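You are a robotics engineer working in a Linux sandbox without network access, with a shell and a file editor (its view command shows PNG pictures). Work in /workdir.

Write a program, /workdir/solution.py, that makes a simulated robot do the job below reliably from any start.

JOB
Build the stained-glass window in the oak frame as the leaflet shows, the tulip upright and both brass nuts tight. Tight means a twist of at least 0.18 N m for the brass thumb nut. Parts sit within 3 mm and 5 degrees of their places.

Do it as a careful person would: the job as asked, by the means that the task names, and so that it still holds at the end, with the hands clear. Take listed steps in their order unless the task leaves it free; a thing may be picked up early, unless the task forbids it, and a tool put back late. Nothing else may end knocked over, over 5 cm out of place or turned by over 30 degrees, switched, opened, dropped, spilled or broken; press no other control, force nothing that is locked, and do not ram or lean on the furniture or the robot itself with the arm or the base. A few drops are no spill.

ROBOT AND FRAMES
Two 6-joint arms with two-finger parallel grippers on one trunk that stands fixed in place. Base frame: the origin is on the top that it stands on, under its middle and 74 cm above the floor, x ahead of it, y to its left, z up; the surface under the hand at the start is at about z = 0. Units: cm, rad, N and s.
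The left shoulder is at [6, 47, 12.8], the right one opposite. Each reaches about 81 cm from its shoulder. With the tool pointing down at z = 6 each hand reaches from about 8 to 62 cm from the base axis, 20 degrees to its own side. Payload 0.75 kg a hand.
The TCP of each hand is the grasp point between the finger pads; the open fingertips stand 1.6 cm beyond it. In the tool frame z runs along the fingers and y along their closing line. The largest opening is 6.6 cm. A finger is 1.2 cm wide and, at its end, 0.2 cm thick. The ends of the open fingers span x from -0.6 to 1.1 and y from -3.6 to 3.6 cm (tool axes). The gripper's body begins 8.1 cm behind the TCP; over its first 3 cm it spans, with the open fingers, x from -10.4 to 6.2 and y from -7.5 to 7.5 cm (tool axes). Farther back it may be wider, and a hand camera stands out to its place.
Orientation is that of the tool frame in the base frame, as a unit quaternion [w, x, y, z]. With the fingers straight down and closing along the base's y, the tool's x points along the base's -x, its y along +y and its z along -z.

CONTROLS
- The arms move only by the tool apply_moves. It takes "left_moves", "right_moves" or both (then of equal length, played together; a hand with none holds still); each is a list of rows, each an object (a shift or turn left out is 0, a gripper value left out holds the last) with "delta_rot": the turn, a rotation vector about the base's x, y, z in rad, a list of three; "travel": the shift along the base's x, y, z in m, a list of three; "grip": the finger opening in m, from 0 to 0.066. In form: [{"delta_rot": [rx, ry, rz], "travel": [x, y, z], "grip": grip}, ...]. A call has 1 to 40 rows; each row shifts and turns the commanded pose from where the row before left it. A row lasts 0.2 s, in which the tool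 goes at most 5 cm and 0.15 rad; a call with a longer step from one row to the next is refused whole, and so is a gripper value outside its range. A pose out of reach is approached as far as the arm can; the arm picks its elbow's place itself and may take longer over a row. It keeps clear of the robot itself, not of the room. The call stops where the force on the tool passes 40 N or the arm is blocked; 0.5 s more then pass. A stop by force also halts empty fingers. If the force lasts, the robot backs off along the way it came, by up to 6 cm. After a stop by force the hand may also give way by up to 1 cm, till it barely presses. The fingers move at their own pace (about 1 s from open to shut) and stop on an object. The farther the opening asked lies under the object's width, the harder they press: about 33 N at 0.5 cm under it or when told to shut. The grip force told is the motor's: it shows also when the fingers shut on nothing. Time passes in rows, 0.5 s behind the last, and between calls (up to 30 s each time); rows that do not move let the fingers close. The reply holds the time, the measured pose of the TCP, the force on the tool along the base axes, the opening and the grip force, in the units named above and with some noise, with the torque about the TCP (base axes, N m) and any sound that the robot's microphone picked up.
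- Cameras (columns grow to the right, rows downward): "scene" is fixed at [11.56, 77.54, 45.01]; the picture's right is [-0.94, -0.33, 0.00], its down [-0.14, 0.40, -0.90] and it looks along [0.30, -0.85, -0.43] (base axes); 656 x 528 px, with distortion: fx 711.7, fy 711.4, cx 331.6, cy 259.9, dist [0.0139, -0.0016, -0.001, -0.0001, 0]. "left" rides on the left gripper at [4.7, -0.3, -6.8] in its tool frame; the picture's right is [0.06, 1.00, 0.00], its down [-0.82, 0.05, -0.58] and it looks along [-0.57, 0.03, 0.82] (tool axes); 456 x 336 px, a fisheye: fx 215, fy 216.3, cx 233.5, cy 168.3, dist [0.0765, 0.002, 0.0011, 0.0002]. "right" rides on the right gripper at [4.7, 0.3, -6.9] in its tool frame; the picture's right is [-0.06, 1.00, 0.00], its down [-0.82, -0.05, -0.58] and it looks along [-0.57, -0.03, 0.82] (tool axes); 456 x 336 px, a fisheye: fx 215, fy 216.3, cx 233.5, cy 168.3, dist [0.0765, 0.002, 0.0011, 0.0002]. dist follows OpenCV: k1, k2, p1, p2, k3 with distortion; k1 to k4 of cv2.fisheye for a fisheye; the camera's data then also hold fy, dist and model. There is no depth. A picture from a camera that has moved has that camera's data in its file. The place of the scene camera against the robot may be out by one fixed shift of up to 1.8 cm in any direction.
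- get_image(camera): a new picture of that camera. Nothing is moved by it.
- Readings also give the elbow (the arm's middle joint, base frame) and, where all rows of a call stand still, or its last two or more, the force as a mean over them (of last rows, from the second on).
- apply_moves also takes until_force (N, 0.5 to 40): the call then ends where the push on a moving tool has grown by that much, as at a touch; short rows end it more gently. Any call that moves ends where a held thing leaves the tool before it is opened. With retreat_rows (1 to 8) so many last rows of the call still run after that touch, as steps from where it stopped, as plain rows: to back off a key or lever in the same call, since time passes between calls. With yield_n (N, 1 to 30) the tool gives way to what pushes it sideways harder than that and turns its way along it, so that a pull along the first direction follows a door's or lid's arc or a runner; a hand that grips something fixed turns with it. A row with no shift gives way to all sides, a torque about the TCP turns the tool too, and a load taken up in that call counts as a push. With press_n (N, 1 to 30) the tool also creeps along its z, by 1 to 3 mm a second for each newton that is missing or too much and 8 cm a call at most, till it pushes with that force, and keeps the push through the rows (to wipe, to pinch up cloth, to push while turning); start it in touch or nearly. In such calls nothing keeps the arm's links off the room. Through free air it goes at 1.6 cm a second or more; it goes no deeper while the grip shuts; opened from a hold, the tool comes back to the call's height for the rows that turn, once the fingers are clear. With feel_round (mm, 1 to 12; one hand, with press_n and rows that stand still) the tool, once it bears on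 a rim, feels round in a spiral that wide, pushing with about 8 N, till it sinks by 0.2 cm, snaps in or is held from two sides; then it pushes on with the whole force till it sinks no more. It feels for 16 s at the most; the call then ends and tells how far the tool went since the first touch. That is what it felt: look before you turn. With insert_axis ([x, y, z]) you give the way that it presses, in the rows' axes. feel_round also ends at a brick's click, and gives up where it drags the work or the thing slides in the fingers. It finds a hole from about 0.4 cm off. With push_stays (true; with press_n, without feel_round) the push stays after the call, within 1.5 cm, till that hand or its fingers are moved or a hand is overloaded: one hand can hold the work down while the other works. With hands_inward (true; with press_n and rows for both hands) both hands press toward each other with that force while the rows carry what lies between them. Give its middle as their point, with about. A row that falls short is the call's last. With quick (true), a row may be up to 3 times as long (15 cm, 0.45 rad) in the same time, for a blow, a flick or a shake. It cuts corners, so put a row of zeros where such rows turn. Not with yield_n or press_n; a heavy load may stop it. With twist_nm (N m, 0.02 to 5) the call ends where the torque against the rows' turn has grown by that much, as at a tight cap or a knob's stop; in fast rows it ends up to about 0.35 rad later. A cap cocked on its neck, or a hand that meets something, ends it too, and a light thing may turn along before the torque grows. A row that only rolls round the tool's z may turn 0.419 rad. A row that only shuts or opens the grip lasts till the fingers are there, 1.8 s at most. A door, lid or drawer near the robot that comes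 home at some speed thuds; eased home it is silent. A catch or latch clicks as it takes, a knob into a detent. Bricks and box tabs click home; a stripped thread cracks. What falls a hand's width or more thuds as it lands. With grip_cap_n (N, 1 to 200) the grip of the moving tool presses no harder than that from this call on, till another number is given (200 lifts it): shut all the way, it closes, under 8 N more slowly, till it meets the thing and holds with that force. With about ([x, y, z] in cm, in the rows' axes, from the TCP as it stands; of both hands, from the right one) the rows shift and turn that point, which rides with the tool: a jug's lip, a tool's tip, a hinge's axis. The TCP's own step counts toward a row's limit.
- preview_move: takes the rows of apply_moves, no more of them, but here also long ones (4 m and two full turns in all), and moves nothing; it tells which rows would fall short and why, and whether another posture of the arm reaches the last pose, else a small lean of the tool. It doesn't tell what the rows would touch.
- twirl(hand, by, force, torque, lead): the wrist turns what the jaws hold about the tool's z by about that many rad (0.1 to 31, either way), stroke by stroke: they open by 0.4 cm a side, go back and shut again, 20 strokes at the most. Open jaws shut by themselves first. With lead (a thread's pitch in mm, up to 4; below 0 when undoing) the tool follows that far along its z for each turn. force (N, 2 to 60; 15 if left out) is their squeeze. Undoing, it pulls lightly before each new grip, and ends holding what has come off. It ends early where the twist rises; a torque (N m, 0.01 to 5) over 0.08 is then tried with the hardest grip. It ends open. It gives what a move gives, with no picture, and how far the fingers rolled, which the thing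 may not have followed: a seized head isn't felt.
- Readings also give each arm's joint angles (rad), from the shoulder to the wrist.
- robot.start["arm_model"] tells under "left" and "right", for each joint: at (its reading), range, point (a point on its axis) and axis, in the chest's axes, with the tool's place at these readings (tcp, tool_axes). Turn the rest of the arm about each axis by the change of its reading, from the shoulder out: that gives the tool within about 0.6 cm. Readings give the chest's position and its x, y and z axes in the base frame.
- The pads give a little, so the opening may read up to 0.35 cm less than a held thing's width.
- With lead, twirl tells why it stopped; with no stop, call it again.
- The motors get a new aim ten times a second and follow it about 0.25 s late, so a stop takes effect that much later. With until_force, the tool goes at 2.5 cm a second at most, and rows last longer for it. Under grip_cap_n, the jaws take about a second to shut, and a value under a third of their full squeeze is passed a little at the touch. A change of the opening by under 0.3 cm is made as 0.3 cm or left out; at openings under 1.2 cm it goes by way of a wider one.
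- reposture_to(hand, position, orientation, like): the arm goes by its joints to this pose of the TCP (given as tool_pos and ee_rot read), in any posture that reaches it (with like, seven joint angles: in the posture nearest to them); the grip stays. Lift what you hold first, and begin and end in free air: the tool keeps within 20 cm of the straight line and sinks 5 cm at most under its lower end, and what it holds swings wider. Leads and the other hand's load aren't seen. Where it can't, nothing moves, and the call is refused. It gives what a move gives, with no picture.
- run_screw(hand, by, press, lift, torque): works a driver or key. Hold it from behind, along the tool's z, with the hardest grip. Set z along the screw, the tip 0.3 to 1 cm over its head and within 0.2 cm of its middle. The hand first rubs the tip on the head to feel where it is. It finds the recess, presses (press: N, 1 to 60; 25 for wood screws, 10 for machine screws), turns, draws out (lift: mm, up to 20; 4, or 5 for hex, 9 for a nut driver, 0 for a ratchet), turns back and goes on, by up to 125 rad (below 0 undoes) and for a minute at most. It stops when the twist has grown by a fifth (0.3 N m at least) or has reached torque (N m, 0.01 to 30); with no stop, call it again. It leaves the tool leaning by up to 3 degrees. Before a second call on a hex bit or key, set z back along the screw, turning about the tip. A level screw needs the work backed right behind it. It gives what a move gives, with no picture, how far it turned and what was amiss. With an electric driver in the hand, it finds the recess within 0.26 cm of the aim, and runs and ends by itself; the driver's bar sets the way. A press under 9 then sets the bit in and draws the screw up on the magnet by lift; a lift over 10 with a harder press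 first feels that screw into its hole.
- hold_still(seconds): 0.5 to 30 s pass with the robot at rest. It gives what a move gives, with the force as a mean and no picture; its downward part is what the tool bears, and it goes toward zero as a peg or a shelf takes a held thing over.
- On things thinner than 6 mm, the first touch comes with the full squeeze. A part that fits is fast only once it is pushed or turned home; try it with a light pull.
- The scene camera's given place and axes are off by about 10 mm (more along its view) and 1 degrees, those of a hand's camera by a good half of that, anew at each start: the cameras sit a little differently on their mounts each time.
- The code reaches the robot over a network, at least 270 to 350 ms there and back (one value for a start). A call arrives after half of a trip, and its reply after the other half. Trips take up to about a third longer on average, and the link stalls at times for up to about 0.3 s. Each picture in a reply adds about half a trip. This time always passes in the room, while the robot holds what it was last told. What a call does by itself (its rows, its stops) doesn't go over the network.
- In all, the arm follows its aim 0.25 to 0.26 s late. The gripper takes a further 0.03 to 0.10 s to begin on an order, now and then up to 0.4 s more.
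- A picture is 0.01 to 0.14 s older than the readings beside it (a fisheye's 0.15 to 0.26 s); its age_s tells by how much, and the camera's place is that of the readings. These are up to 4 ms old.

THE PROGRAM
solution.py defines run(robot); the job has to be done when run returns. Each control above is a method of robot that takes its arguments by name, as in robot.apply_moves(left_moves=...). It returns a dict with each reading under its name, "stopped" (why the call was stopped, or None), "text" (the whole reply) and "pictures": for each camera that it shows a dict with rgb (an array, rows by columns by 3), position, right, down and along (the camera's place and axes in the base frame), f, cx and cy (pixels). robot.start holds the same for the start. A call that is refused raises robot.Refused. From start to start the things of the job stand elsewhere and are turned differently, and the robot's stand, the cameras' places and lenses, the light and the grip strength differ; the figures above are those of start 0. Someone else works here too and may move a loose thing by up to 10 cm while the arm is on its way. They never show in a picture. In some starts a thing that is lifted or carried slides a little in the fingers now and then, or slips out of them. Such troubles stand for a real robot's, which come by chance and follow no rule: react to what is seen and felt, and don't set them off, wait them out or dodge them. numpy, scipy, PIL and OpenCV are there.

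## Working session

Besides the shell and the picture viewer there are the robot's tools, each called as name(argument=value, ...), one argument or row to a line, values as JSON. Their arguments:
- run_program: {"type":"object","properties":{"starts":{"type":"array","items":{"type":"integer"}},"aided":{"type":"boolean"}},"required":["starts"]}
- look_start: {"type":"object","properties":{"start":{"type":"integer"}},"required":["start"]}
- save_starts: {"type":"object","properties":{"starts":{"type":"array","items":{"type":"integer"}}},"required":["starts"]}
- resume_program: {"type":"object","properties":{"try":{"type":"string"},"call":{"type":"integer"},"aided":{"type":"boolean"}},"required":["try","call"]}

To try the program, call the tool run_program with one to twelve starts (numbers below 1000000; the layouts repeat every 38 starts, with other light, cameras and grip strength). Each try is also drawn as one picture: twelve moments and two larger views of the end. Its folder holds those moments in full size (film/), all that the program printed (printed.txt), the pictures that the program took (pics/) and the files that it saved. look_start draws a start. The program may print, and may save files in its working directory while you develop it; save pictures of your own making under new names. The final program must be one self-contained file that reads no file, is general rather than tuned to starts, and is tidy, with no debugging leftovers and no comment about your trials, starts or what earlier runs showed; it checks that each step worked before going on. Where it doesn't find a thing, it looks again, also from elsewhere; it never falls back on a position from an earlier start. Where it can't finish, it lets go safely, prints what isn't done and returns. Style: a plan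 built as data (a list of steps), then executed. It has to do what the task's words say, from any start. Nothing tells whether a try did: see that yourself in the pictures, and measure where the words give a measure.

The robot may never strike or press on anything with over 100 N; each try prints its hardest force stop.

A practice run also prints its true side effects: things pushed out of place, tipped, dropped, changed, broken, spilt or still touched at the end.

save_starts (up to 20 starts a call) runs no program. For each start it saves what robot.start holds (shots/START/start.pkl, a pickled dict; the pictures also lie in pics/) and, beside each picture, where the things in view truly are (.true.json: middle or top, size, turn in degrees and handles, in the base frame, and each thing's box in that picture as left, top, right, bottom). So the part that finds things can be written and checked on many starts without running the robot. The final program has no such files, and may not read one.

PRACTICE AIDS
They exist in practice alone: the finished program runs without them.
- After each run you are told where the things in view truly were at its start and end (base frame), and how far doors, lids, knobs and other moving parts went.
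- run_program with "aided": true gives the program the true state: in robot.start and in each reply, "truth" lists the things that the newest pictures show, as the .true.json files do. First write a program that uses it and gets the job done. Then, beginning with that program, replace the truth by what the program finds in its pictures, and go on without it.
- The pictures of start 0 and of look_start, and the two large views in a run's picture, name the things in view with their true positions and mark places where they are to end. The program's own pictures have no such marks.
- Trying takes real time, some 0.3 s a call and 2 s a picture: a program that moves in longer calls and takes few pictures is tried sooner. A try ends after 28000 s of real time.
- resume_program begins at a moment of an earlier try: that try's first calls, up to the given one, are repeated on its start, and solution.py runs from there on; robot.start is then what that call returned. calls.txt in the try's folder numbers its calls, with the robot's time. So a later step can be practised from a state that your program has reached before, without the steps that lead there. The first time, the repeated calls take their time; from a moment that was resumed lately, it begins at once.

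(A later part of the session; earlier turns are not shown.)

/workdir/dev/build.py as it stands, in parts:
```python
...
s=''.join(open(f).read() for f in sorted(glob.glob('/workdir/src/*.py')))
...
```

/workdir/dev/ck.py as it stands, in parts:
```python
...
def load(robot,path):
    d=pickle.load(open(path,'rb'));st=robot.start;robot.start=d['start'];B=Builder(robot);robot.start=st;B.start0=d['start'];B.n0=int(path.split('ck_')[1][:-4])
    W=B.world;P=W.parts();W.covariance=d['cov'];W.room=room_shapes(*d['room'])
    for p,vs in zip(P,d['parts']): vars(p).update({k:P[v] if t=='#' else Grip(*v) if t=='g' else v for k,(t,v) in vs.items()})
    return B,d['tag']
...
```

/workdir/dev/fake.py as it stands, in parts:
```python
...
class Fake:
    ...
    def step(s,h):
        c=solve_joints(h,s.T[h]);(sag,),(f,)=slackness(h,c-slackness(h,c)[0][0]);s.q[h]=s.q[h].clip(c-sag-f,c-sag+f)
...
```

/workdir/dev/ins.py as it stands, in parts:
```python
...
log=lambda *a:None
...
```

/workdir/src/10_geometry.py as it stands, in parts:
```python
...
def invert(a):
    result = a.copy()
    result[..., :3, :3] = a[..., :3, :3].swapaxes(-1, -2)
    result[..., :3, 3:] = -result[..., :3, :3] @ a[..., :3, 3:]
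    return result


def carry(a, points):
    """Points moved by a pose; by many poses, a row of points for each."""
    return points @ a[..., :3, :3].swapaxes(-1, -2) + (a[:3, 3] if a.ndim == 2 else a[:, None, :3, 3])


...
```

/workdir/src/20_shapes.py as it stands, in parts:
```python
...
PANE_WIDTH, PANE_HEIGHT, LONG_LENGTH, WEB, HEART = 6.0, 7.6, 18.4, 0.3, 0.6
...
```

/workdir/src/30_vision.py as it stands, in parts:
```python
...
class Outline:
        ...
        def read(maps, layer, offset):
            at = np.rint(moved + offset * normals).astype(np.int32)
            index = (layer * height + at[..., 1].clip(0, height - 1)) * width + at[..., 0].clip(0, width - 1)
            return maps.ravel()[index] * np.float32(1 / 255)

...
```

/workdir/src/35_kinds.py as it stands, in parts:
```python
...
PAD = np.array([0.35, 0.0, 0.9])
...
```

```bash
cd /workdir && cat dev/core.py dev/replay.py dev/build.py dev/rec.py; cat > dev/lg.py <<'E'
from ins import *
for d in sorted(glob.glob('/workdir/runs/02[01]_start*')):
    run=os.path.basename(d);L=open(d+'/log.txt').read().split('\n')
    for i,l in enumerate(L):
        m=re.match(r"CK (\d+) \(([01]), 'held'\)",l)
        if not m: continue
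        dd=pickle.load(open(f'{d}/ck_{m[1]}.pkl','rb'))
        arm=[p for p in dd['parts'] if p.get('load',('v',None))[1] is not None][0];part=dd['parts'][arm['load'][1]]
        T=invert(part['place'][1]);pad=carry(T,PAD);z=pad[2] if T[2,2]<0.2 else LONG_LENGTH-pad[2]
        j=next(j for j in range(i+1,len(L)) if L[j].startswith((' located','TROUBLE','END')))
        seg=L[i:j];ov=[s for s in seg if s.startswith(' over')]
        print(run,m[2],arm['side'][1],'z %.1f'%z,'w',arm['grip'][1][1],'lean',ov and ov[0].split()[5],'ats',sum(s.startswith('    at') for s in seg),'aims',sum(s.startswith('   aim') for s in seg),[s.split()[1] for s in seg if 'SLIDE' in s],L[j][:40] if 'TROUBLE' in L[j] else '')
E
cd dev && python3 lg.py
```

```text
"""loads the src modules into one namespace, plus drawing helpers"""
import glob,pickle,time,sys,os
os.environ.setdefault('OPENBLAS_NUM_THREADS','1')
for _f in sorted(glob.glob('/workdir/src/*.py')): exec(compile(open(_f).read(),_f,'exec'))
np.set_printoptions(precision=2,suppress=True,linewidth=200)
def rq(r,h):
    j=r[h+'_joint angles']; s=-1 if h=='left' else 1
    return np.array([s*j[0],j[1],j[3],s*j[4],j[5],s*j[6]])
def rpose(r,h):
    w,x,y,z=r[h+'_ee_rot']; return pose(Rotation.from_quat([x,y,z,w]).as_matrix(),r[h+'_tool_pos'])
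def draw(view,items,others=(),s=2,txt='',crop=None):
    im=cv2.resize(np.ascontiguousarray(view.rgb[:,:,::-1]),None,fx=s,fy=s,interpolation=cv2.INTER_CUBIC)
    cols=[(255,0,255),(255,255,0),(0,0,255),(0,255,255),(255,0,0),(0,255,0)]
    for k,(sh,pl) in enumerate(items):
        rp=view.robot_parts;view.robot_parts=[p for p in rp if p[1] is not pl]
        o=Outline(view,sh,pl,[i for i in list(items)+list(others) if i[1] is not pl],gap=6/s);view.robot_parts=rp
        for u in o.projected(pl)[0]: cv2.circle(im,tuple(np.round(((u+.5)*s-.5)*8).astype(int).tolist()),6 if s<4 else 9,cols[k%6],-1,cv2.LINE_AA,3)
    if crop is not None:
        x,y,w,h=crop;x=int(np.clip(x-w/2,0,456-w));y=int(np.clip(y-h/2,0,336-h));im=im[y*s:(y+h)*s,x*s:(x+w)*s].copy()
    cv2.putText(im,txt,(5,18),0,.55,(0,0,0),4);cv2.putText(im,txt,(5,18),0,.55,(255,255,255),1);return im
def sheet(ims,n,f='/workdir/tmp/s.png'):
    ims=list(ims)
    while len(ims)%n: ims.append(ims[0]*0)
    cv2.imwrite(f,np.vstack([np.hstack(ims[i:i+n]) for i in range(0,len(ims),n)]))
from core import *
from tr import truth
def records(run):
    out=[]
    with open(f'/workdir/runs/{run}/rec.pkl','rb') as f:
        while True:
            try: name,k,r=pickle.load(f)
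            except Exception: return out
            out.append((name,k,r))
def unpack(p): return {**p,'rgb':cv2.imdecode(p['rgb'],1)}
def tp(t): return shift(*t['centre'][:2])@turn(Z,t['yaw']*DEG)
def survey_views(run,each=None):
    R=records(run);st=dict(R[0][2]);st['pictures']={c:unpack(p) for c,p in st['pictures'].items()}
    W=World(st);D=Driver(None,W);E=Eyes(None,W,D);V=[];A={a.side:a for a in W.arms}
    def got(v):
        V.append(v)
        if each: each(E,v)
    for a in W.arms: got(E.snap(a,st['pictures'][a.side]))
    for name,k,r in R[1:]:
        if name=='get_image': got(E.snap(A[k['camera']],unpack(r['pictures'][k['camera']])))
        else: D.take(r)
    return W,E,V
"""build.py [dev hook files...] -> solution.py"""
import glob,sys
s=''.join(open(f).read() for f in sorted(glob.glob('/workdir/src/*.py')))
for f in sys.argv[1:]: s+='\n\n'+open('/workdir/dev/'+f).read()
open('/workdir/solution.py','w').write(s);compile(s,'solution.py','exec');print(s.count('\n'),'lines')
import pickle,time
class Recorder:
    """logs calls (pictures as png) to rec.pkl"""
    def __init__(s,robot):
        s.r=robot;s.start=robot.start;s.Refused=robot.Refused;s.f=open('rec.pkl','wb');s.n=0;s.last=robot.start;s.put('start',{},robot.start);s.pics=0;s.pic={}
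    def put(s,name,k,r):
        r=dict(r)
        if r.get('pictures'): r['pictures']={c:{**p,'rgb':cv2.imencode('.png',p['rgb'])[1]} for c,p in r['pictures'].items() if c!='scene' or name!='start'}
        pickle.dump((name,k,r),s.f);s.f.flush()
    def __getattr__(s,name):
        def call(**k):
            r=getattr(s.r,name)(**k);s.n+=1;s.put(name,k,r)
            if name=='get_image': s.pics+=1;s.pic=r
            elif name!='preview_move': s.last=r
            return r
        return call
020_start380 0 right z 9.1 w 1.2 lean True ats 8 aims 0 [] 
020_start380 1 right z 17.2 w 0.9 lean True ats 116 aims 0 [] 
020_start383 0 right z 9.3 w 1.2 lean True ats 9 aims 0 [] 
020_start383 1 right z 9.2 w 1.2 lean True ats 110 aims 0 [] 
020_start384 0 right z 17.2 w 1.2 lean True ats 27 aims 0 [] 
020_start384 1 right z 17.3 w 0.9 lean True ats 55 aims 0 [] 
020_start386 0 right z 9.1 w 1.2 lean True ats 24 aims 0 [] 
020_start386 1 right z 9.2 w 1.2 lean True ats 22 aims 0 [] 
020_start389 0 right z 12.1 w 1.2 lean True ats 6 aims 0 [] 
020_start389 1 right z 9.2 w 1.2 lean True ats 5 aims 0 [] 
020_start392 0 right z 9.2 w 1.2 lean True ats 85 aims 0 [] 
020_start392 1 right z 9.3 w 1.2 lean True ats 32 aims 0 [] 
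020_start393 0 right z 9.2 w 1.2 lean True ats 13 aims 0 [] 
020_start393 1 right z 9.2 w 1.2 lean True ats 9 aims 0 [] 
020_start399 0 right z 9.1 w 1.2 lean True ats 6 aims 0 [] 
020_start399 1 right z 9.3 w 1.2 lean True ats 15 aims 0 [] 
020_start401 0 right z 9.2 w 1.2 lean True ats 146 aims 0 [] TROUBLE 330 the long strip does not go i
020_start401 0 right z 9.5 w 1.2 lean True ats 14 aims 0 [] 
020_start401 1 right z 9.3 w 1.2 lean True ats 27 aims 0 [] 
020_start406 0 right z 9.2 w 1.2 lean True ats 15 aims 0 [] 
020_start406 1 right z 17.3 w 0.9 lean True ats 29 aims 0 [] 
020_start411 0 right z 9.2 w 1.2 lean True ats 12 aims 0 [] 
020_start411 1 right z 9.1 w 1.2 lean True ats 21 aims 0 [] 
020_start413 0 right z 9.0 w 1.2 lean True ats 5 aims 0 [] 
020_start413 1 right z 9.1 w 1.2 lean True ats 36 aims 0 [] 
021_start420 0 right z 9.2 w 1.2 lean 50 ats 24 aims 5 [] 
021_start420 1 right z 9.1 w 1.2 lean 51 ats 9 aims 2 [] 
021_start422 0 right z 17.4 w 1.2 lean 1 ats 10 aims 2 [] 
021_start422 1 right z 17.3 w 0.9 lean 15 ats 25 aims 5 [] 
021_start423 0 right z 9.2 w 1.2 lean 51 ats 8 aims 2 [] 
021_start423 1 right z 17.3 w 0.9 lean 31 ats 28 aims 5 ['1.0', '-1.25'] TROUBLE 108 the long strip jams
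021_start423 1 right z 18.6 w 0.9 lean 48 ats 109 aims 20 ['1.5', '-1.25', '1.5'] TROUBLE 240 the long strip does not go i
021_start423 1 left z 9.1 w 1.2 lean 51 ats 6 aims 1 [] 
021_start425 0 right z 9.3 w 1.2 lean 70 ats 22 aims 5 [] 
021_start425 1 right z 9.1 w 1.2 lean 70 ats 31 aims 7 [] 
021_start429 0 right z 9.2 w 1.2 lean 50 ats 30 aims 6 [] 
021_start429 1 right z 9.2 w 1.2 lean 50 ats 28 aims 6 [] 
021_start432 0 right z 15.1 w 1.2 lean 71 ats 26 aims 5 ['0.25', '0.5', '1.0'] TROUBLE 84 the long strip is not seen in
021_start432 0 right z 17.4 w 1.2 lean 14 ats 5 aims 1 [] 
021_start440 0 right z 9.2 w 1.2 lean 50 ats 8 aims 2 [] 
021_start440 1 right z 9.4 w 1.2 lean 50 ats 23 aims 5 [] 
021_start443 0 right z 10.5 w 1.2 lean 51 ats 17 aims 3 ['1.0'] 
021_start443 1 right z 9.9 w 1.2 lean 50 ats 12 aims 2 [] 
021_start445 0 right z 9.4 w 1.2 lean 51 ats 17 aims 4 [] 
021_start445 1 right z 9.1 w 1.2 lean 49 ats 5 aims 1 ['-1.25'] 
021_start446 0 right z 17.3 w 1.2 lean 0 ats 98 aims 20 ['4.0', '-3.5'] TROUBLE 155 the long strip does not go i
021_start446 0 right z 17.2 w 1.2 lean 7 ats 5 aims 1 [] 
021_start446 1 right z 17.6 w 0.9 lean 15 ats 8 aims 1 ['1.0'] 
021_start447 0 right z 9.2 w 1.2 lean 50 ats 8 aims 1 [] 
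021_start447 1 right z 9.0 w 1.2 lean 50 ats 11 aims 2 [] 
021_start455 0 right z 17.2 w 1.2 lean 30 ats 79 aims 19 [] 
021_start455 1 right z 17.4 w 0.9 lean 45 ats 91 aims 20 ['3.5', '-3.5', '3.5', '-3.0'] TROUBLE 337 the long strip does not go i
021_start455 1 right z 17.3 w 0.9 lean 60 ats 90 aims 20 [] TROUBLE 448 the long strip does not go i
021_start455 1 left z 9.2 w 1.2 lean 50 ats 6 aims 1 [] 
```

```bash
cd /workdir && cat > dev/sld.py <<'E'
import re,glob,sys,numpy as np
for d in sorted(glob.glob('/workdir/runs/'+sys.argv[1]+'_start*')):
    L=open(d+'/log.txt').read().split('\n');step='';prev=False
    for i,l in enumerate(L):
        if l.startswith('STEP'): step=l
        m=re.match(r'    held-err (\d+) \[(.*?)\] tilt (\d+) (\d+)',l)
        if m:
            e=np.array(m[2].split(),float);t=int(m[3]);t=min(t,180-t);bad=abs(e[2])>0.55 or np.hypot(*e[:2])>1.3 or abs(t-int(m[4]))>4
            if bad and not prev:
                nx=[x.strip()[:75] for x in L[i+1:i+4] if x.startswith(('  hold','  pic'))]
                print(d[-3:],step[5:],m[1],e,t,m[4],nx)
            prev=bad
        if 'slipped' in l and l.startswith('TROUBLE'): print(d[-3:],step,l)
E
python3 dev/sld.py 021; python3 dev/sld.py 020
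```

```text
420 6 short strip 359 [-0.03  0.04  0.  ] 0 5 ['pic 359 l  oa0.67 oa0.67 lo0.70 lo0.64 sh0.74']
422 STEP 4 blue pane TROUBLE 253 the blue pane has slipped out of the fingers
423 1 long strip 74 [-0.25 -0.31  0.75] 1 1 ['pic 74 l  oa0.62 oa0.62 lo0.51 lo0.53 lo0.61']
423 1 long strip 141 [-0.39  0.49 -0.03] 6 0 ['hold 141 0.84 [-0.11 -0.02 -0.44  0.51 21.57  2.03]', 'pic 141 r  lo0.48 lo0.62']
423 1 long strip 193 [-0.39  0.22 -1.4 ] 2 0 ['pic 193 l  oa0.71 oa0.72 lo0.66 lo0.51 lo0.54 lo0.52']
423 6 short strip 432 [-0.53 -0.38 -0.29] 1 7 ['hold 432 0.79 [-0.43 -0.05 -0.08 -0.78  2.37  1.49]', 'pic 432 r  sh0.70 sh0.68']
425 2 blue pane 142 [ 0.11 -1.16  1.49] 12 0 ['hold 142 0.29 [ 0.05  0.   -0.02  0.   -0.01 -0.  ]', 'pic 142 l  bl0.43 bl0.34']
425 7 short strip 536 [ 0.17 -0.6   0.09] 1 8 ['hold 536 0.79 [ 0.29  0.01  0.    0.77 -2.25  0.35]', 'pic 536 r  sh0.55 sh0.61']
425 7 short strip 563 [ 0.03 -0.32 -0.12] 9 0 ['hold 563 0.79 [  -2.42   -0.04    0.51  -36.      1.6  -174.06]', 'pic 563 r  sh0.53 sh0.50']
432 0 long strip 64 [-0.92  0.75  0.11] 11 0 ['hold 64 1.15 [-0.73 -0.   -0.13  0.92 13.5   1.17]', 'pic 64 r  lo0.68 lo0.80 lo0.78']
443 0 long strip 75 [ 0.16  0.15 -1.35] 0 1 ['hold 75 1.16 [ 0.95  0.    0.89 -0.15  0.93  0.07]', 'pic 75 r  lo0.90']
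443 1 long strip 117 [ 0.29  0.21 -0.62] 0 0 ['hold 117 1.16 [-0.59  0.02  0.38  0.97  0.32 -1.21]', 'pic 117 r  lo0.76']
443 7 short strip 481 [ 0.03  0.12 -0.26] 1 7 ['hold 481 0.78 [-0.11 -0.01 -0.3   1.07 -2.13  0.15]', 'pic 481 r  sh0.74']
443 8 amber pane 534 [-1.6  -0.34 -1.72] 35 9 ['hold 534 0.29 [ 0.01  0.   -0.2   0.   -0.04  0.  ]']
445 1 long strip 76 [0.12 0.24 1.47] 0 1 ['hold 76 1.15 [-0.03 -0.02 -0.09 -0.02  1.31  0.03]', 'pic 76 r  lo0.86']
445 STEP 13 brass nut TROUBLE 765 the brass nut has slipped out of the fingers
446 0 long strip 92 [-0.01 -0.01  3.59] 2 1 ['pic 92 l  oa0.73 lo0.55 lo0.54 lo0.58']
446 5 short strip 314 [-0.04  0.17 -0.27] 0 6 ['hold 314 0.78 [-0.31 -0.01  0.1  -0.44  5.34  0.16]', 'pic 314 l  sh0.75']
446 6 short strip 356 [ 0.4  -0.01  0.22] 7 2 ['hold 356 0.78 [ 0.17  0.   -0.08 -0.24 -2.59  0.2 ]']
446 7 short strip 412 [ 0.06 -0.14  0.05] 90 85 ['hold 412 1.09 [-0.03  0.02  0.05  1.75  1.5  -0.69]']
455 1 long strip 228 [-0.16  0.23  3.37] 1 1 ['pic 228 l  oa0.64 oa0.65 lo0.77 lo0.64 lo0.65 lo0.71']
455 1 long strip 231 [-0.14  0.43  3.55] 0 1 ['pic 231 l  oa0.64 oa0.65 lo0.78 lo0.67 lo0.69 lo0.69']
455 1 long strip 341 [-0.35  1.19  0.02] 6 0 ['hold 341 0.83 [-0.2  -0.01  0.02 -0.61 14.66  0.18]', 'pic 341 r  lo0.62 lo0.67']
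380 4 blue pane 313 [-0.32 -0.34  1.48] 12 0 ['hold 313 0.31 [-0.07 -0.   -0.18  0.    0.03 -0.  ]', 'pic 313 l  bl0.42 bl0.42']
380 11 top rail 591 [-0.3  -0.02  0.72] 12 16 ['hold 591 2.31 [-0.34  0.01  0.59  0.46 -0.23 -0.01]', 'pic 591 r  to0.50 to0.81']
384 STEP 5 short strip TROUBLE 299 the short strip has slipped out of the fingers
384 5 short strip 314 [-0.25 -0.44  0.21] 0 12 ['hold 314 0.82 [-0.31  0.02  0.45  0.73  4.51 -0.88]', 'pic 314 r  sh0.66 sh0.72']
389 3 leaf pane 161 [0.76 0.31 0.62] 0 1 ['hold 161 0.29 [-0.02  0.05 -0.04 -0.05  1.24  0.13]', 'pic 161 r  le0.40 le0.52']
389 3 leaf pane 164 [0.82 0.27 0.68] 0 0 ['hold 164 0.29 [-0.02  0.05 -0.04 -0.05  1.25  0.13]', 'pic 164 r  le0.42 le0.52']
389 4 blue pane 271 [0.24 0.39 0.3 ] 5 0 ['hold 271 0.29 [  -2.36    0.05    1.89 -119.78    0.34 -133.08]', 'pic 271 r  bl0.64 bl0.65']
392 0 long strip 103 [-0.07 -0.17 -0.09] 5 0 ['hold 103 1.15 [  0.17  -0.02   0.03  -0.83 -10.46   1.01]', 'pic 103 r  lo0.46 lo0.77']
392 5 short strip 1267 [ 0.08 -0.14 -0.05] 26 0 ['hold 1267 0.79 [   0.23   -0.04    0.05  -61.41   -1.73 -167.81]', 'pic 1267 r  sh0.42 sh0.54']
392 6 short strip 1429 [-0.15 -0.05 -0.01] 12 0 ['hold 1429 0.78 [  0.4   -0.04  -0.26  -1.08 -13.61   0.32]', 'pic 1429 r  sh0.47 sh0.56 oa0.73 lo0.00 lo0.63']
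392 6 short strip 1462 [-0.13 -0.12 -0.01] 8 0 ['hold 1462 0.78 [  0.38  -0.04  -0.22  -1.04 -13.24   0.38]', 'pic 1462 r  sh0.43 sh0.52 oa0.71 oa0.72 lo0.00 lo0.75']
392 6 short strip 1517 [ 0.13 -0.14 -0.04] 12 0 ['hold 1517 0.78 [  1.1   -0.04  -0.1  -19.51   1.45 177.27]', 'pic 1517 r  sh0.33 sh0.37 oa0.70 oa0.70 lo0.13 lo0.17']
393 3 leaf pane 167 [0.64 0.1  0.66] 43 42 ['hold 167 0.29 [ 0.09 -0.02 -0.08 -0.61 -0.27  0.08]', 'pic 167 l  le0.47 le0.52']
399 7 short strip 301 [-0.16 -0.24  0.14] 3 13 ['hold 301 0.77 [-0.03 -0.02  0.08 -1.5  -0.32  0.86]', 'pic 301 r  sh0.56 sh0.56']
401 0 long strip 37 [0.12 0.04 3.42] 0 1 ['hold 37 1.18 [ 0.05 -0.01  0.15 -0.06  0.98  0.15]', 'pic 37 r  lo0.91']
401 0 long strip 336 [ 0.02  0.18 -0.69] 2 0 ['hold 336 1.18 [  0.88  -0.02   0.09   6.71   0.67 178.87]', 'pic 336 r  lo0.73']
401 1 long strip 400 [0.2  0.22 0.03] 5 0 ['hold 400 1.18 [-0.06  0.    0.01  0.86 -5.54 -0.32]', 'pic 400 r  lo0.45 lo0.75']
401 5 short strip 584 [ 0.1   0.22 -0.23] 7 0 ['hold 584 0.8 [  1.36  -0.01   0.51 -65.12  -1.83 166.51]', 'pic 584 r  sh0.54 sh0.58 oa0.71 oa0.71 lo0.33 lo0.50']
401 11 top rail 900 [0.24 0.22 0.02] 7 0 ['hold 900 2.31 [   0.05   -0.01    0.13  -50.09   -0.27 -171.86]', 'pic 900 r  to0.26 to0.68']
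406 11 top rail 531 [ 0.24 -0.43  0.1 ] 17 24 ['hold 531 2.34 [ 0.09  0.   -0.02 -0.    0.06  0.  ]', 'pic 531 r  to0.20 to0.23']
406 11 top rail 560 [ 0.63 -0.33 -0.6 ] 6 0 ['hold 560 2.3 [  0.39   0.05   0.74   1.12 -12.01  -0.95]', 'pic 560 r  to0.08 to0.56']
413 7 short strip 395 [-0.04 -0.08  0.14] 7 14 ['hold 395 0.78 [ 0.29 -0.02 -0.11 -2.37 -3.74  0.38]', 'pic 395 r  sh0.60 sh0.59']
```

```bash
cd /workdir && f=runs/021_start422/log.txt; awk '/^STEP 4 /,/^END/' $f | cut -c1-200 | head -90; echo; f=runs/021_start445/log.txt; awk '/^STEP 13 /,/^END/' $f | cut -c1-200 | head -90
```

```text
STEP 4 blue pane
CK 242 4 t=644 cpu=49
  pic 242 r  oa0.50 oa0.52 lo0.73 lo0.73 le0.64 le0.63 le0.10
  reach 243 blue pane [40.35 19.4   4.6 ] left w 0.4 open 2.4 cost 9.09 askew [0. 0. 0.] misses 0
  pic 247 l  pa0.79 bl0.59
  pic 249 l  pa0.74 bl0.54
  shut 251 0.32 lean 20 [-0.03 -0.   -0.05  0.    0.01 -0.  ]
TROUBLE 253 the blue pane has slipped out of the fingers
CK 253 (4, 'trouble') t=672 cpu=51
 SEARCH 253 blue pane [40.39 19.52  7.48]
  see 255 left True 26.6 [-0.01 -0.03  1.  ]
    TRUTH 256 blue pane [40.5 20.9  4.6] -81.0 0
    TRUTH 256 window leaflet [56.8 29.8 13.3] -90.0 0
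  pic 256 l 
  see 257 left True 25.93 [-0.06  0.01  1.  ]
   try pane  [31.35 22.44  0.  ] 0.80
   try blue  [35.28 17.71  1.  ] 0.52
   try blue  [31.78 17.21  1.  ] 0.41
 found 258 [37.02 18.4   1.17] [0. 1. 0.]
  reach 258 blue pane [37.02 18.4   1.17] left w 6.0 open 6.6 cost 22.71 askew [0. 0. 0.] misses 0
  pic 258 l  pa0.83 bl0.61 bl0.50
  pic 261 l  bl0.44 bl0.45
  pic 263 l  bl0.38 bl0.37
TROUBLE 267 the fingers missed the blue pane
CK 267 (4, 'trouble') t=703 cpu=54
 SEARCH 267 blue pane [37.03 18.45  1.13]
  see 268 left True 26.11 [0.04 0.03 1.  ]
    TRUTH 269 blue pane [39.8 23.7  4.6] -76.0 0
    TRUTH 269 amber pane [31.8 20.6  4.6] -76.0 0
    TRUTH 269 tulip pane [23.5 18.5  4.6] -76.0 0
    TRUTH 269 amber pane [38.  30.9  4.6] -76.0 0
    TRUTH 269 pane rack [30.7 24.8  1. ] -76.0 0
  pic 269 l 
  see 270 left True 26.35 [0.02 0.04 1.  ]
   try oak f [32.82 -3.65  0.  ] 0.77
   try pane  [31.34 22.51  0.  ] 0.72
   try blue  [34.89 19.83  1.  ] 0.38
   try blue  [34.5   2.2   3.56] 0.50
   try blue  [31.89 19.33  1.  ] 0.24
   try blue  [28.78 29.21  1.  ] 0.38
 found 271 [34.57  5.58  3.64] [0. 1. 0.]
TROUBLE 271 no hand can bring the blue pane to its place
CK 271 (4, 'trouble') t=709 cpu=56
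 SEARCH 271 blue pane [34.57  5.58  3.64]
  see 271 left False 29.53 [ 0.45 -0.03  0.89]
  pic 271 l  oa0.79 pa0.73 bl0.49 bl0.59 bl0.55 bl0.48
  see 272 right False 62.92 [-0.79  0.15  0.59]
  see 272 left False 55.42 [0.69 0.24 0.69]
  see 272 right False 62.92 [-0.79  0.15  0.59]
  see 274 left True 26.83 [0.23 0.03 0.97]
  see 275 left False 26.51 [0.02 0.17 0.98]
  pic 275 l 
  see 277 right False 62.39 [-0.8   0.09  0.6 ]
   try oak f [32.74 -3.8   0.  ] 0.76
   try strip [ 27.05 -33.67  -0.  ] 0.69
   try pane  [30.48 24.42  0.  ] 0.64
   try blue  [35.7 21.   1. ] -0.03
   try blue  [ 30.5  -15.8    3.56] 0.26
   try blue  [32.29  1.78  3.56] 0.21
  see 278 left True 32.86 [ 0.02 -0.01  1.  ]
  pic 279 l 
  see 280 left True 32.73 [0.02 0.04 1.  ]
  pic 281 l 
  see 282 left True 32.94 [-0.03 -0.02  1.  ]
  pic 283 l 
  see 284 left True 32.89 [-0.03  0.01  1.  ]
  pic 285 l 
  see 286 left True 32.57 [0.01 0.02 1.  ]
  pic 287 l 
  see 289 right True 32.07 [-0.   -0.02  1.  ]
  pic 290 r 
  see 291 right True 32.63 [-0.02  0.    1.  ]
  pic 292 r 
  see 293 right True 32.8 [-0.01 -0.02  1.  ]
  pic 294 r 
  see 295 right True 32.42 [ 0.01 -0.02  1.  ]
  pic 296 r 
  see 297 right True 32.51 [-0.01 -0.03  1.  ]
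  pic 298 r 
  see 299 right True 32.28 [-0.01  0.01  1.  ]
   try oak f [32.84 -3.83  0.01] 0.76
   try strip [ 27.15 -33.84  -0.  ] 0.85
   try pane  [30.66 24.5   0.  ] 0.76
   try blue  [29.2   6.5   3.56] 0.17
   try blue  [ 31.7 -39.5   1. ] 0.14
   try blue  [58.7 11.   0.2] 0.18
   try blue  [ 28.7  -14.5    3.56] 0.36
  pic 300 r  oa0.85 st0.89 bl0.53 bl0.71
  see 302 left True 32.04 [0.02 0.   1.  ]
  pic 303 l 

STEP 13 brass nut
CK 752 13 t=2116 cpu=136
  reach 752 brass nut [  6.44 -13.58   1.54] right w 2.56 open 4.6 cost 3.47 askew [0. 0. 0.] misses 0
  pic 752 r  oa0.55 oa0.53 lo0.58 lo0.61 to0.82 br0.71 br0.68
  pic 757 r  br0.68 br0.62
  pic 759 r  br0.51 br0.56
  shut 761 2.5 lean 52 [ 0.07  0.    0.08 -0.   -0.27  0.  ]
    held-err 763 [-0.26  0.2  -0.22] tilt 0 1
  hold 763 2.5 [-0.14  0.03 -0.2  -0.1   2.38  0.47]
CK 763 (13, 'held') t=2144 cpu=138
  pic 763 r  br0.55 br0.57
TROUBLE 765 the brass nut has slipped out of the fingers
CK 765 (13, 'trouble') t=2150 cpu=138
 SEARCH 765 brass nut [  7.06 -13.42   7.36]
  see 768 right True 26.52 [0.13 0.02 0.99]
    TRUTH 769 brass thumb nut [ 6.5 -9.4  1. ] 62.0 119
  pic 769 r 
  see 770 right True 27.17 [ 0.11 -0.01  0.99]
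   try oak f [33.69  0.53  0.  ] 0.68
   try strip [ 33.37 -26.14   0.  ] 0.75
   try brass [  6.25 -10.     0.  ] 0.61
   try brass [  6.7  -10.78   1.28] 0.41
   try brass [  7.12 -10.23   1.28] 0.33
   try brass [ 7.03 -9.55  1.28] 0.39
   try brass [ 6.48 -9.13  1.28] 0.43
   try brass [ 5.8  -9.22  1.28] 0.36
   try brass [ 5.38 -9.77  1.28] 0.34
   try brass [  5.47 -10.45   1.28] 0.38
   try brass [  6.02 -10.87   1.28] 0.41
 found 771 [  6.28 -10.03   1.58] [0.11 0.03 0.99]
  reach 771 brass nut [  6.28 -10.03   1.58] right w 2.56 open 4.6 cost 3.88 askew [0. 0. 0.] misses 0
  pic 771 r  oa0.75 st0.79 br0.70 br0.50 br0.43 br0.45 br0.49 br0.42 br0.36 br0.43 br0.48
  pic 776 r  br0.32 br0.30
TROUBLE 777 the brass nut is not seen where it was
CK 777 (13, 'trouble') t=2192 cpu=141
 SEARCH 777 brass nut [  6.28 -10.03   1.58]
  see 779 right True 26.31 [ 0.1  -0.09  0.99]
  pic 780 r 
  see 781 right True 26.94 [ 0.09 -0.09  0.99]
   try oak f [33.75  0.6   0.  ] 0.52
   try strip [ 33.31 -26.29   0.  ] 0.69
   try brass [  6.27 -10.03   0.  ] 0.61
   try brass [ 5.63 -9.4   1.28] 0.39
   try brass [  5.37 -10.04   1.28] 0.40
   try brass [  5.64 -10.67   1.28] 0.37
   try brass [  6.28 -10.93   1.28] 0.47
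   try brass [  6.91 -10.66   1.28] 0.33
   try brass [  7.17 -10.02   1.28] 0.38
   try brass [ 6.9  -9.39  1.28] 0.41
   try brass [ 6.27 -9.13  1.28] 0.34
 found 782 [  6.26 -10.05   1.59] [-0.06  0.01  1.  ]
  reach 782 brass nut [  6.26 -10.05   1.59] right w 2.56 open 4.6 cost 4.22 askew [0. 0. 0.] misses 1
  pic 782 r  oa0.54 st0.73 br0.70 br0.45 br0.50 br0.41 br0.58 br0.41 br0.43 br0.49 br0.39
  pic 787 r  br0.42 br0.43
  pic 789 r  br0.33 br0.46
TROUBLE 790 the brass nut is not seen where it was
CK 790 (13, 'trouble') t=2229 cpu=143
 SEARCH 790 brass nut [  6.22 -10.     1.3 ]
  see 793 right True 26.46 [ 0.13 -0.09  0.99]
  pic 794 r 
  see 795 right True 27.3 [ 0.17 -0.09  0.98]
   try oak f [33.72  0.54  0.  ] 0.45
   try strip [ 33.3  -26.27   0.  ] 0.71
   try brass [  6.22 -10.     0.  ] 0.59
   try brass [ 5.82 -9.2   1.28] 0.38
   try brass [ 5.37 -9.72  1.28] 0.36
   try brass [  5.42 -10.41   1.28] 0.37
   try brass [  5.94 -10.86   1.28] 0.41
   try brass [  6.63 -10.81   1.28] 0.40
   try brass [  7.08 -10.28   1.28] 0.34
   try brass [ 7.02 -9.6   1.28] 0.38
   try brass [ 6.5  -9.15  1.28] 0.43
 found 796 [  6.29 -10.01   1.59] [-0.07 -0.03  1.  ]
  reach 796 brass nut [  6.29 -10.01   1.59] right w 2.56 open 4.6 cost 5.51 askew [0. 0. 0.] misses 2
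  pic 796 r  oa0.46 st0.82 br0.65 br0.49 br0.47 br0.39 br0.50 br0.49 br0.42 br0.44 br0.51
  pic 801 r  br0.22 br0.20
TROUBLE 802 the brass nut is not seen where it was
CK 802 (13, 'trouble') t=2267 cpu=147
 SEARCH 802 brass nut [  6.29 -10.01   1.59]
  see 804 right True 27.81 [ 0.1  -0.19  0.98]
  pic 805 r 
  see 806 right True 26.62 [ 0.1  -0.14  0.99]
   try oak f [33.75  0.55  0.  ] 0.55
   try strip [ 33.3  -26.22   0.  ] 0.76
   try brass [  6.29 -10.01   0.  ] 0.62
   try brass [ 5.56 -9.49  1.28] 0.36
   try brass [  5.4  -10.16   1.28] 0.36
   try brass [  5.77 -10.74   1.28] 0.34
   try brass [  6.44 -10.9    1.28] 0.41
   try brass [  7.02 -10.53   1.28] 0.39
```

```bash
cd /workdir && f=runs/021_start440/log.txt; awk '/^STEP 6 /,/^STEP 7/' $f | cut -c1-150 | head -150
```

```text
STEP 6 short strip
CK 401 6 t=1127 cpu=88
  pic 401 r  oa0.84 lo0.58 lo0.00 sh0.74 sh0.44
  reach 402 short strip [ 17.04 -25.27   0.47] right w 1.2 open 3.2 cost 15.7 askew [0. 0. 0.] misses 0
    TRUTH 406 short lead strip [ 22.7 -23.    0.6] 59.0 0
  pic 406 r  sh0.00 sh0.00
TROUBLE 407 the short strip is not seen where it was
CK 407 (6, 'trouble') t=1160 cpu=99
 SEARCH 407 short strip [ 17.04 -25.27   0.47]
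  see 409 right True 27.88 [0.03 0.01 1.  ]
  pic 410 r 
  see 411 right True 26.87 [ 0.02 -0.06  1.  ]
   try oak f [36.93  0.48  0.  ] 0.68
   try strip [ 37.79 -29.95   0.  ] 0.83
   try pane  [29.99 19.59  0.  ] 0.60
   try short [ 17.04 -25.27   0.6 ] 0.00
   try short [ 17.04 -25.27   0.45] 0.00
   try short [ 22.75 -23.     0.6 ] 0.59
   try short [ 22.75 -23.     0.45] 0.75
 found 412 [ 22.79 -22.79   0.43] [0.06 1.   0.05]
  reach 412 short strip [ 25.43 -12.24   0.56] right w 1.2 open 2.5 cost 16.92 askew [0. 0. 0.] misses 0
  pic 412 r  oa0.71 st0.85 pa0.65 sh0.00 sh0.63 sh0.83
  pic 416 r  sh0.70 sh0.58
  pic 418 r  sh0.70 sh0.69
  shut 420 0.78 lean 32 [ 0.05  0.    0.   -0.    0.15  0.  ]
    held-err 422 [-0.01  0.27 -0.06] tilt 0 2
  hold 422 0.78 [ 0.    0.   -0.1   0.22  0.24 -0.05]
CK 422 (6, 'held') t=1204 cpu=116
  pic 422 r  sh0.60 sh0.62
 over 424 release 3.0 lean 29 frame-err [0.   0.43]
  see 425 left True 16.24 [0.18 0.93 0.3 ]
    held-err 426 [-0.13  0.38  0.08] tilt 3 1
  hold 426 0.78 [ 0.    0.   -0.1   0.22  0.24 -0.05]
  pic 426 r  sh0.45 sh0.42
    held-err 427 [-0.13  0.38  0.08] tilt 3 1
  pic 427 l  oa0.80 lo0.88 lo0.93 sh0.83
    at 428 0.14 [-0.26 -0.29] z [9.17 9.16] F [0.31 0.24 2.23]
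    held-err 429 [-0.08  0.37  0.05] tilt 0 0
  hold 429 0.78 [ 0.11  0.01 -0.19  0.3  -1.97 -0.06]
  pic 429 r  sh0.41 sh0.40
    held-err 430 [-0.08  0.37  0.05] tilt 0 0
   aim 0 [0. 0.]
  pic 430 l  oa0.80 lo0.88 lo0.90 sh0.81
    at 431 -0.19 [0.08 0.09] z [8.71 8.7 ] F [0.89 1.7  2.56]
    at 432 0.01 [0.02 0.04] z [8.96 8.98] F [-0.52 -1.93  0.38]
    at 433 0.25 [0.17 0.2 ] z [8.35 8.44] F [1.05 3.7  9.49]
    at 434 -0.01 [0.13 0.17] z [9.28 9.27] F [-0.23 -1.07 -4.21]
   aim 1 [0. 0.]
    at 435 0.02 [-0.11 -0.13] z [9.18 9.18] F [0.5  1.01 2.43]
    at 436 0.05 [ 0.01 -0.03] z [9.   8.99] F [0.42 0.67 2.38]
    at 437 0.07 [0.17 0.2 ] z [8.37 8.47] F [3.14 7.27 7.03]
    at 438 -0.06 [0.21 0.26] z [8.79 8.76] F [-3.19 -7.19 -3.57]
   aim 2 [ 0.   -0.03]
    at 439 -0.06 [0.01 0.  ] z [9.19 9.2 ] F [0.44 0.74 2.64]
    at 440 0.09 [0.02 0.  ] z [7.65 7.66] F [-0.73 -2.32  0.31]
    at 441 0.01 [-0.   -0.01] z [7.27 7.26] F [3.82 8.21 1.81]
    at 442 0.05 [0.03 0.04] z [6.04 6.05] F [0.06 1.42 2.43]
    at 443 -0.05 [-0.17 -0.17] z [4.33 4.31] F [0.53 1.57 2.55]
    at 444 0.34 [-0.16 -0.18] z [3.98 4.08] F [ 1.57  2.37 15.05]
    at 445 0.05 [-0.05 -0.06] z [9.39 9.4 ] F [ 1.49  1.65 -3.88]
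TROUBLE 445 the short strip jams
CK 445 (6, 'trouble') t=1266 cpu=118
CK 445 (6, 'held') t=1266 cpu=118
 over 447 release 4.0 lean 32 frame-err [-0.11  0.36]
  see 448 left True 18.06 [0.09 0.98 0.18]
    held-err 449 [-0.15  0.41  0.03] tilt 0 0
  hold 449 0.78 [ 0.15  0.01 -0.19  0.39 -2.16  0.12]
  pic 449 r  sh0.44 sh0.45
    held-err 450 [-0.15  0.41  0.03] tilt 0 0
  pic 450 l  oa0.83 lo0.93 lo0.90 sh0.81
    at 451 -0.02 [0.09 0.08] z [9.51 9.54] F [1.05 1.44 2.75]
    held-err 452 [-0.11  0.34  0.  ] tilt 1 0
  hold 452 0.78 [ 0.16  0.01 -0.18  0.79 -2.33  0.48]
  pic 452 r  sh0.42 sh0.42
    held-err 453 [-0.11  0.34  0.  ] tilt 1 0
   aim 0 [0. 0.]
  pic 453 l  oa0.81 lo0.91 lo0.90 sh0.66 sh0.68
    at 454 -0.03 [0.21 0.23] z [9.1  9.09] F [0.71 0.95 2.44]
    at 455 0.07 [-0.01 -0.  ] z [9.02 9.03] F [0.58 1.37 2.67]
    at 456 0.09 [-0.08 -0.07] z [8.88 8.91] F [0.75 1.2  2.9 ]
    at 457 -0.05 [0.02 0.03] z [9.11 9.12] F [0.5  0.57 2.65]
    at 458 0.26 [0.16 0.2 ] z [8.27 8.4 ] F [ 2.25  5.99 11.54]
    at 459 -0.18 [0.04 0.04] z [9.22 9.17] F [-3.04 -7.62 -3.76]
   aim 1 [0. 0.]
    at 460 -0.02 [0.12 0.11] z [9.2  9.22] F [0.59 1.29 2.53]
    at 461 0.02 [-0.15 -0.14] z [8.69 8.7 ] F [-0.86 -2.71 -0.21]
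    at 462 0.01 [0.13 0.12] z [9.2  9.22] F [0.54 0.43 2.42]
    at 463 -0.03 [0.13 0.16] z [8.96 8.94] F [0.52 1.19 2.91]
    at 464 0.15 [0.16 0.21] z [8.32 8.4 ] F [3.19 7.8  5.47]
    at 465 -0.05 [0.09 0.1 ] z [9.04 9.05] F [-3.21 -7.19 -3.69]
   aim 2 [0. 0.]
    at 466 0.03 [0.05 0.04] z [9.29 9.26] F [0.92 1.12 2.67]
    at 467 0.08 [-0.02 -0.  ] z [8.28 8.39] F [3.92 8.05 5.  ]
    at 468 -0.04 [0.09 0.13] z [9.02 9.04] F [-3.74 -7.62 -3.83]
   aim 3 [-0.06  0.  ]
    at 469 -0.22 [-0.05 -0.08] z [8.96 8.93] F [0.45 1.04 2.71]
    at 470 0.23 [0.05 0.05] z [9.23 9.24] F [0.62 1.31 2.99]
    at 471 -0.06 [-0.15 -0.16] z [8.66 8.69] F [0.44 1.19 2.6 ]
    at 472 0.01 [-0.07 -0.08] z [8.87 8.85] F [-0.73 -1.95  0.36]
    at 473 -0.02 [0.18 0.2 ] z [8.32 8.41] F [3.9  8.24 5.05]
    at 474 -0.11 [-0.04 -0.03] z [9.32 9.29] F [-3.37 -7.57 -3.75]
  see 475 left True 18.71 [0.95 0.15 0.28]
    at 476 0.05 [0.02 0.01] z [9.58 9.6 ] F [0.63 1.21 2.43]
    held-err 477 [-0.12  0.35  0.01] tilt 1 0
  hold 477 0.78 [ 0.1  -0.01 -0.18  0.22 -2.62  1.31]
  pic 477 r  sh0.46 sh0.47
    held-err 478 [-0.15  0.3  -0.02] tilt 1 0
   aim 4 [-0.12 -0.03]
  pic 478 l  oa0.74 lo0.72 lo0.68 sh0.70 sh0.67
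    at 479 -0.19 [-0.06 -0.04] z [8.73 8.74] F [1.12 2.65 2.51]
    at 480 0.17 [0.11 0.17] z [8.52 8.65] F [ 2.35  5.9  11.97]
    at 481 -0.2 [-0.08 -0.08] z [9.27 9.27] F [-2.88 -7.68 -3.67]
   aim 5 [-0.12 -0.03]
    at 482 -0.04 [0.03 0.02] z [9.18 9.18] F [-1.12 -3.66 -0.85]
    at 483 -0.2 [-0.01 -0.01] z [8.92 8.93] F [0.65 1.17 2.53]
    at 484 0.03 [0.02 0.03] z [9.06 9.07] F [0.79 0.89 2.55]
    at 485 -0.22 [0.03 0.05] z [8.75 8.7 ] F [-0.38 -0.67  1.39]
    at 486 -0.02 [0.01 0.03] z [8.22 8.29] F [3.42 7.94 5.85]
    at 487 -0.22 [0.03 0.02] z [9.11 9.09] F [-1.24 -2.31 -3.48]
   aim 6 [-0.12 -0.09]
    at 488 -0.04 [-0.14 -0.15] z [9.23 9.26] F [0.35 0.84 2.65]
    at 489 -0.06 [-0.15 -0.13] z [9.08 9.12] F [0.55 0.14 2.47]
    at 490 -0.15 [-0.16 -0.17] z [7.74 7.73] F [0.68 1.33 2.58]
    at 491 -0.18 [-0.18 -0.2 ] z [7.23 7.22] F [0.61 0.83 2.59]
    at 492 -0.06 [-0.09 -0.09] z [5.68 5.68] F [0.79 1.29 2.47]
    at 493 -0.09 [-0.02 -0.01] z [4.29 4.29] F [0.55 1.68 9.5 ]
    TRUTH 496 short lead strip [36.9  0.1 11.3] -150.0 0
  pic 496 l 
   try short [ 0.    0.   11.26] 0.57
   try short [ 0.    0.   11.86] 0.57
   try short [ 0.    0.   12.46] 0.54
   try short [ 0.    0.   13.06] 0.49
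   try short [ 0.    0.   13.66] 0.42
   try short [ 0.    0.   14.26] 0.26
   try short [ 0.    0.   14.86] 0.36
   try short [ 0.    0.   15.46] 0.33
 located 497 [-0.14 -0.01  0.01 -4.14  0.25  0.15]
STEP 7 short strip
```

```bash
cd /workdir && grep -H "TRUTH.*\(oak frame\|rack\|board\)" runs/021_start*/log.txt | cut -c15-; f=runs/021_start440/log.txt; awk '/^STEP 9 /,/^END/' $f | cut -c1-250 | tail -50
```

```text
422/log.txt:    TRUTH 269 pane rack [30.7 24.8  1. ] -76.0 0
425/log.txt:    TRUTH 844 oak frame [25.8 -1.3 11. ] -11.0 0
425/log.txt:    TRUTH 893 oak frame [25.8 -1.8 11. ] -13.0 0
440/log.txt:    TRUTH 62 oak frame [31.   0.6 11. ] -169.0 0
440/log.txt:    TRUTH 80 oak frame [31.   1.2 11. ] -166.0 0
440/log.txt:    TRUTH 98 oak frame [37.   0.2 11. ] -150.0 0
443/log.txt:    TRUTH 43 oak frame [50.5 -5.3 11. ] -169.0 0
443/log.txt:    TRUTH 61 oak frame [49.3 -6.3 11. ] -166.0 0
443/log.txt:    TRUTH 445 strip board [ 35.6 -28.8   1.9] -88.0 0
443/log.txt:    TRUTH 537 pane rack [33.3 23.8  1. ] -85.0 0
446/log.txt:    TRUTH 356 strip board [ 32.  -36.    1.9] -70.0 0
446/log.txt:    TRUTH 412 strip board [ 33.3 -38.5   1.9] -69.0 0
455/log.txt:    TRUTH 41 oak frame [14.  -1.7 11. ] -74.0 0
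    at 669 -0.07 [ 0.01 -0.  ] z [7.02 6.99] F [ 6.26 12.51  4.58]
    at 670 -0.04 [0.02 0.  ] z [6.44 6.4 ] F [ 6.45 12.55  4.52]
    at 671 -0.05 [0.03 0.01] z [4.4  4.36] F [ 6.07 11.57  3.46]
    at 672 0.07 [0.09 0.14] z [2.37 2.38] F [ 5.33 10.88  2.46]
    at 673 -0.05 [0.02 0.03] z [0.41 0.41] F [ 5.85 10.43  2.2 ]
    TRUTH 676 tulip pane [37.   0.  15.4] -150.0 0
  pic 676 l 
   try tulip [ 0.    0.   11.56] 0.64
 located 677 [0.06 0.01 0.22 0.06 0.26 0.39]
STEP 10 amber pane
CK 677 10 t=1830 cpu=148
  pic 677 r  oa0.78 lo0.74 lo0.48 tu0.88
  STOP 680 out of reach right hand out of reach, approached as far as the arm can: row 9 (row 9: the arm can't take that pose from this posture; short by 1.4 cm and 0.052 rad) | stops so far: 1
  STOP 681 stopped in row 5 (right hand): the arm was blocked (upper arm on something outside); the commanded pose is now the measured one the right upper arm leant on something, up to 56 N | hardest press of base, trunk or arm so far: 56 N | stops s
TROUBLE 681 the right arm is stopped on its way
CK 681 (10, 'trouble') t=1855 cpu=149
TROUBLE 681 the right arm finds no way
CK 681 (10, 'trouble') t=1855 cpu=150
TROUBLE 681 the right arm finds no way
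CK 681 (10, 'trouble') t=1855 cpu=152
TROUBLE 681 the right arm finds no way
CK 681 (10, 'trouble') t=1855 cpu=153
  STOP 682 out of reach right hand out of reach, approached as far as the arm can: row 14 (row 14: the arm would meet the robot's body; short by 0.4 cm and 0.017 rad) | hardest press of base, trunk or arm so far: 56 N | stop
  STOP 683 out of reach right hand out of reach, approached as far as the arm can: row 1 (row 1: the arm would meet the robot's body; short by 0.3 cm and 0.035 rad) | hardest press of base, trunk or arm so far: 56 N | stops 
TROUBLE 683 the right arm is stopped on its way
CK 683 (10, 'trouble') t=1866 cpu=155
  STOP 684 out of reach right hand out of reach, approached as far as the arm can: row 1 (row 1: the arm would meet the robot's body; short by 0.4 cm and 0.035 rad) | hardest press of base, trunk or arm so far: 56 N | stops 
  STOP 685 out of reach right hand out of reach, approached as far as the arm can: row 1 (row 1: the arm would meet the robot's body; short by 0.7 cm and 0.035 rad) | hardest press of base, trunk or arm so far: 56 N | stops 
TROUBLE 685 the right arm is stopped on its way
CK 685 (10, 'trouble') t=1869 cpu=155
  STOP 686 out of reach right hand out of reach, approached as far as the arm can: row 2 (row 2: the arm would meet the robot's body; short by 0.3 cm and 0.017 rad) | hardest press of base, trunk or arm so far: 56 N | stops 
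  STOP 687 out of reach right hand out of reach, approached as far as the arm can: row 1 (row 1: the arm would meet the robot's body; short by 0.4 cm and 0.035 rad) | hardest press of base, trunk or arm so far: 56 N | stops 
TROUBLE 687 the right arm is stopped on its way
CK 687 (10, 'trouble') t=1872 cpu=157
  STOP 688 out of reach right hand out of reach, approached as far as the arm can: row 1 (row 1: the arm would meet the robot's body; short by 0.4 cm and 0.035 rad) | hardest press of base, trunk or arm so far: 56 N | stops 
  STOP 689 out of reach right hand out of reach, approached as far as the arm can: row 1 (row 1: the arm would meet the robot's body; short by 0.4 cm and 0.035 rad) | hardest press of base, trunk or arm so far: 56 N | stops 
TROUBLE 689 the right arm is stopped on its way
CK 689 (10, 'trouble') t=1876 cpu=158
  STOP 690 out of reach right hand out of reach, approached as far as the arm can: row 1 (row 1: the arm would meet the robot's body; short by 0.4 cm and 0.035 rad) | hardest press of base, trunk or arm so far: 56 N | stops 
  STOP 691 out of reach right hand out of reach, approached as far as the arm can: row 1 (row 1: the arm would meet the robot's body; short by 0.3 cm and 0.035 rad) | hardest press of base, trunk or arm so far: 56 N | stops 
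TROUBLE 691 the right arm is stopped on its way
CK 691 (10, 'trouble') t=1879 cpu=160
  STOP 692 out of reach right hand out of reach, approached as far as the arm can: row 1 (row 1: the arm would meet the robot's body; short by 0.4 cm and 0.035 rad) | hardest press of base, trunk or arm so far: 56 N | stops 
  STOP 693 out of reach right hand out of reach, approached as far as the arm can: row 5 (row 5: the arm would meet the robot's body; short by 0.5 cm and 0.035 rad) | hardest press of base, trunk or arm so far: 56 N | stops 
TROUBLE 693 the right arm is stopped on its way
CK 693 (10, 'trouble') t=1883 cpu=161
GIVE UP the right arm is stopped on its way
  STOP 695 out of reach right hand out of reach, approached as far as the arm can: row 1 (row 1: the arm would meet the robot's body; short by 0.8 cm and 0.035 rad) | hardest press of base, trunk or arm so far: 56 N | stops 
  STOP 696 out of reach right hand out of reach, approached as far as the arm can: row 2 (row 2: the arm would meet the robot's body; short by 0.7 cm and 0.052 rad) | hardest press of base, trunk or arm so far: 56 N | stops 
END 10 ['6@407:the short strip is not seen where it was', '6@445:the short strip jams', '7@540:the short strip jams', '7@582:the short strip jams', '10@681:the right arm is stopped on its way', '10@681:the right arm finds no way', '10@681:the right a
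```

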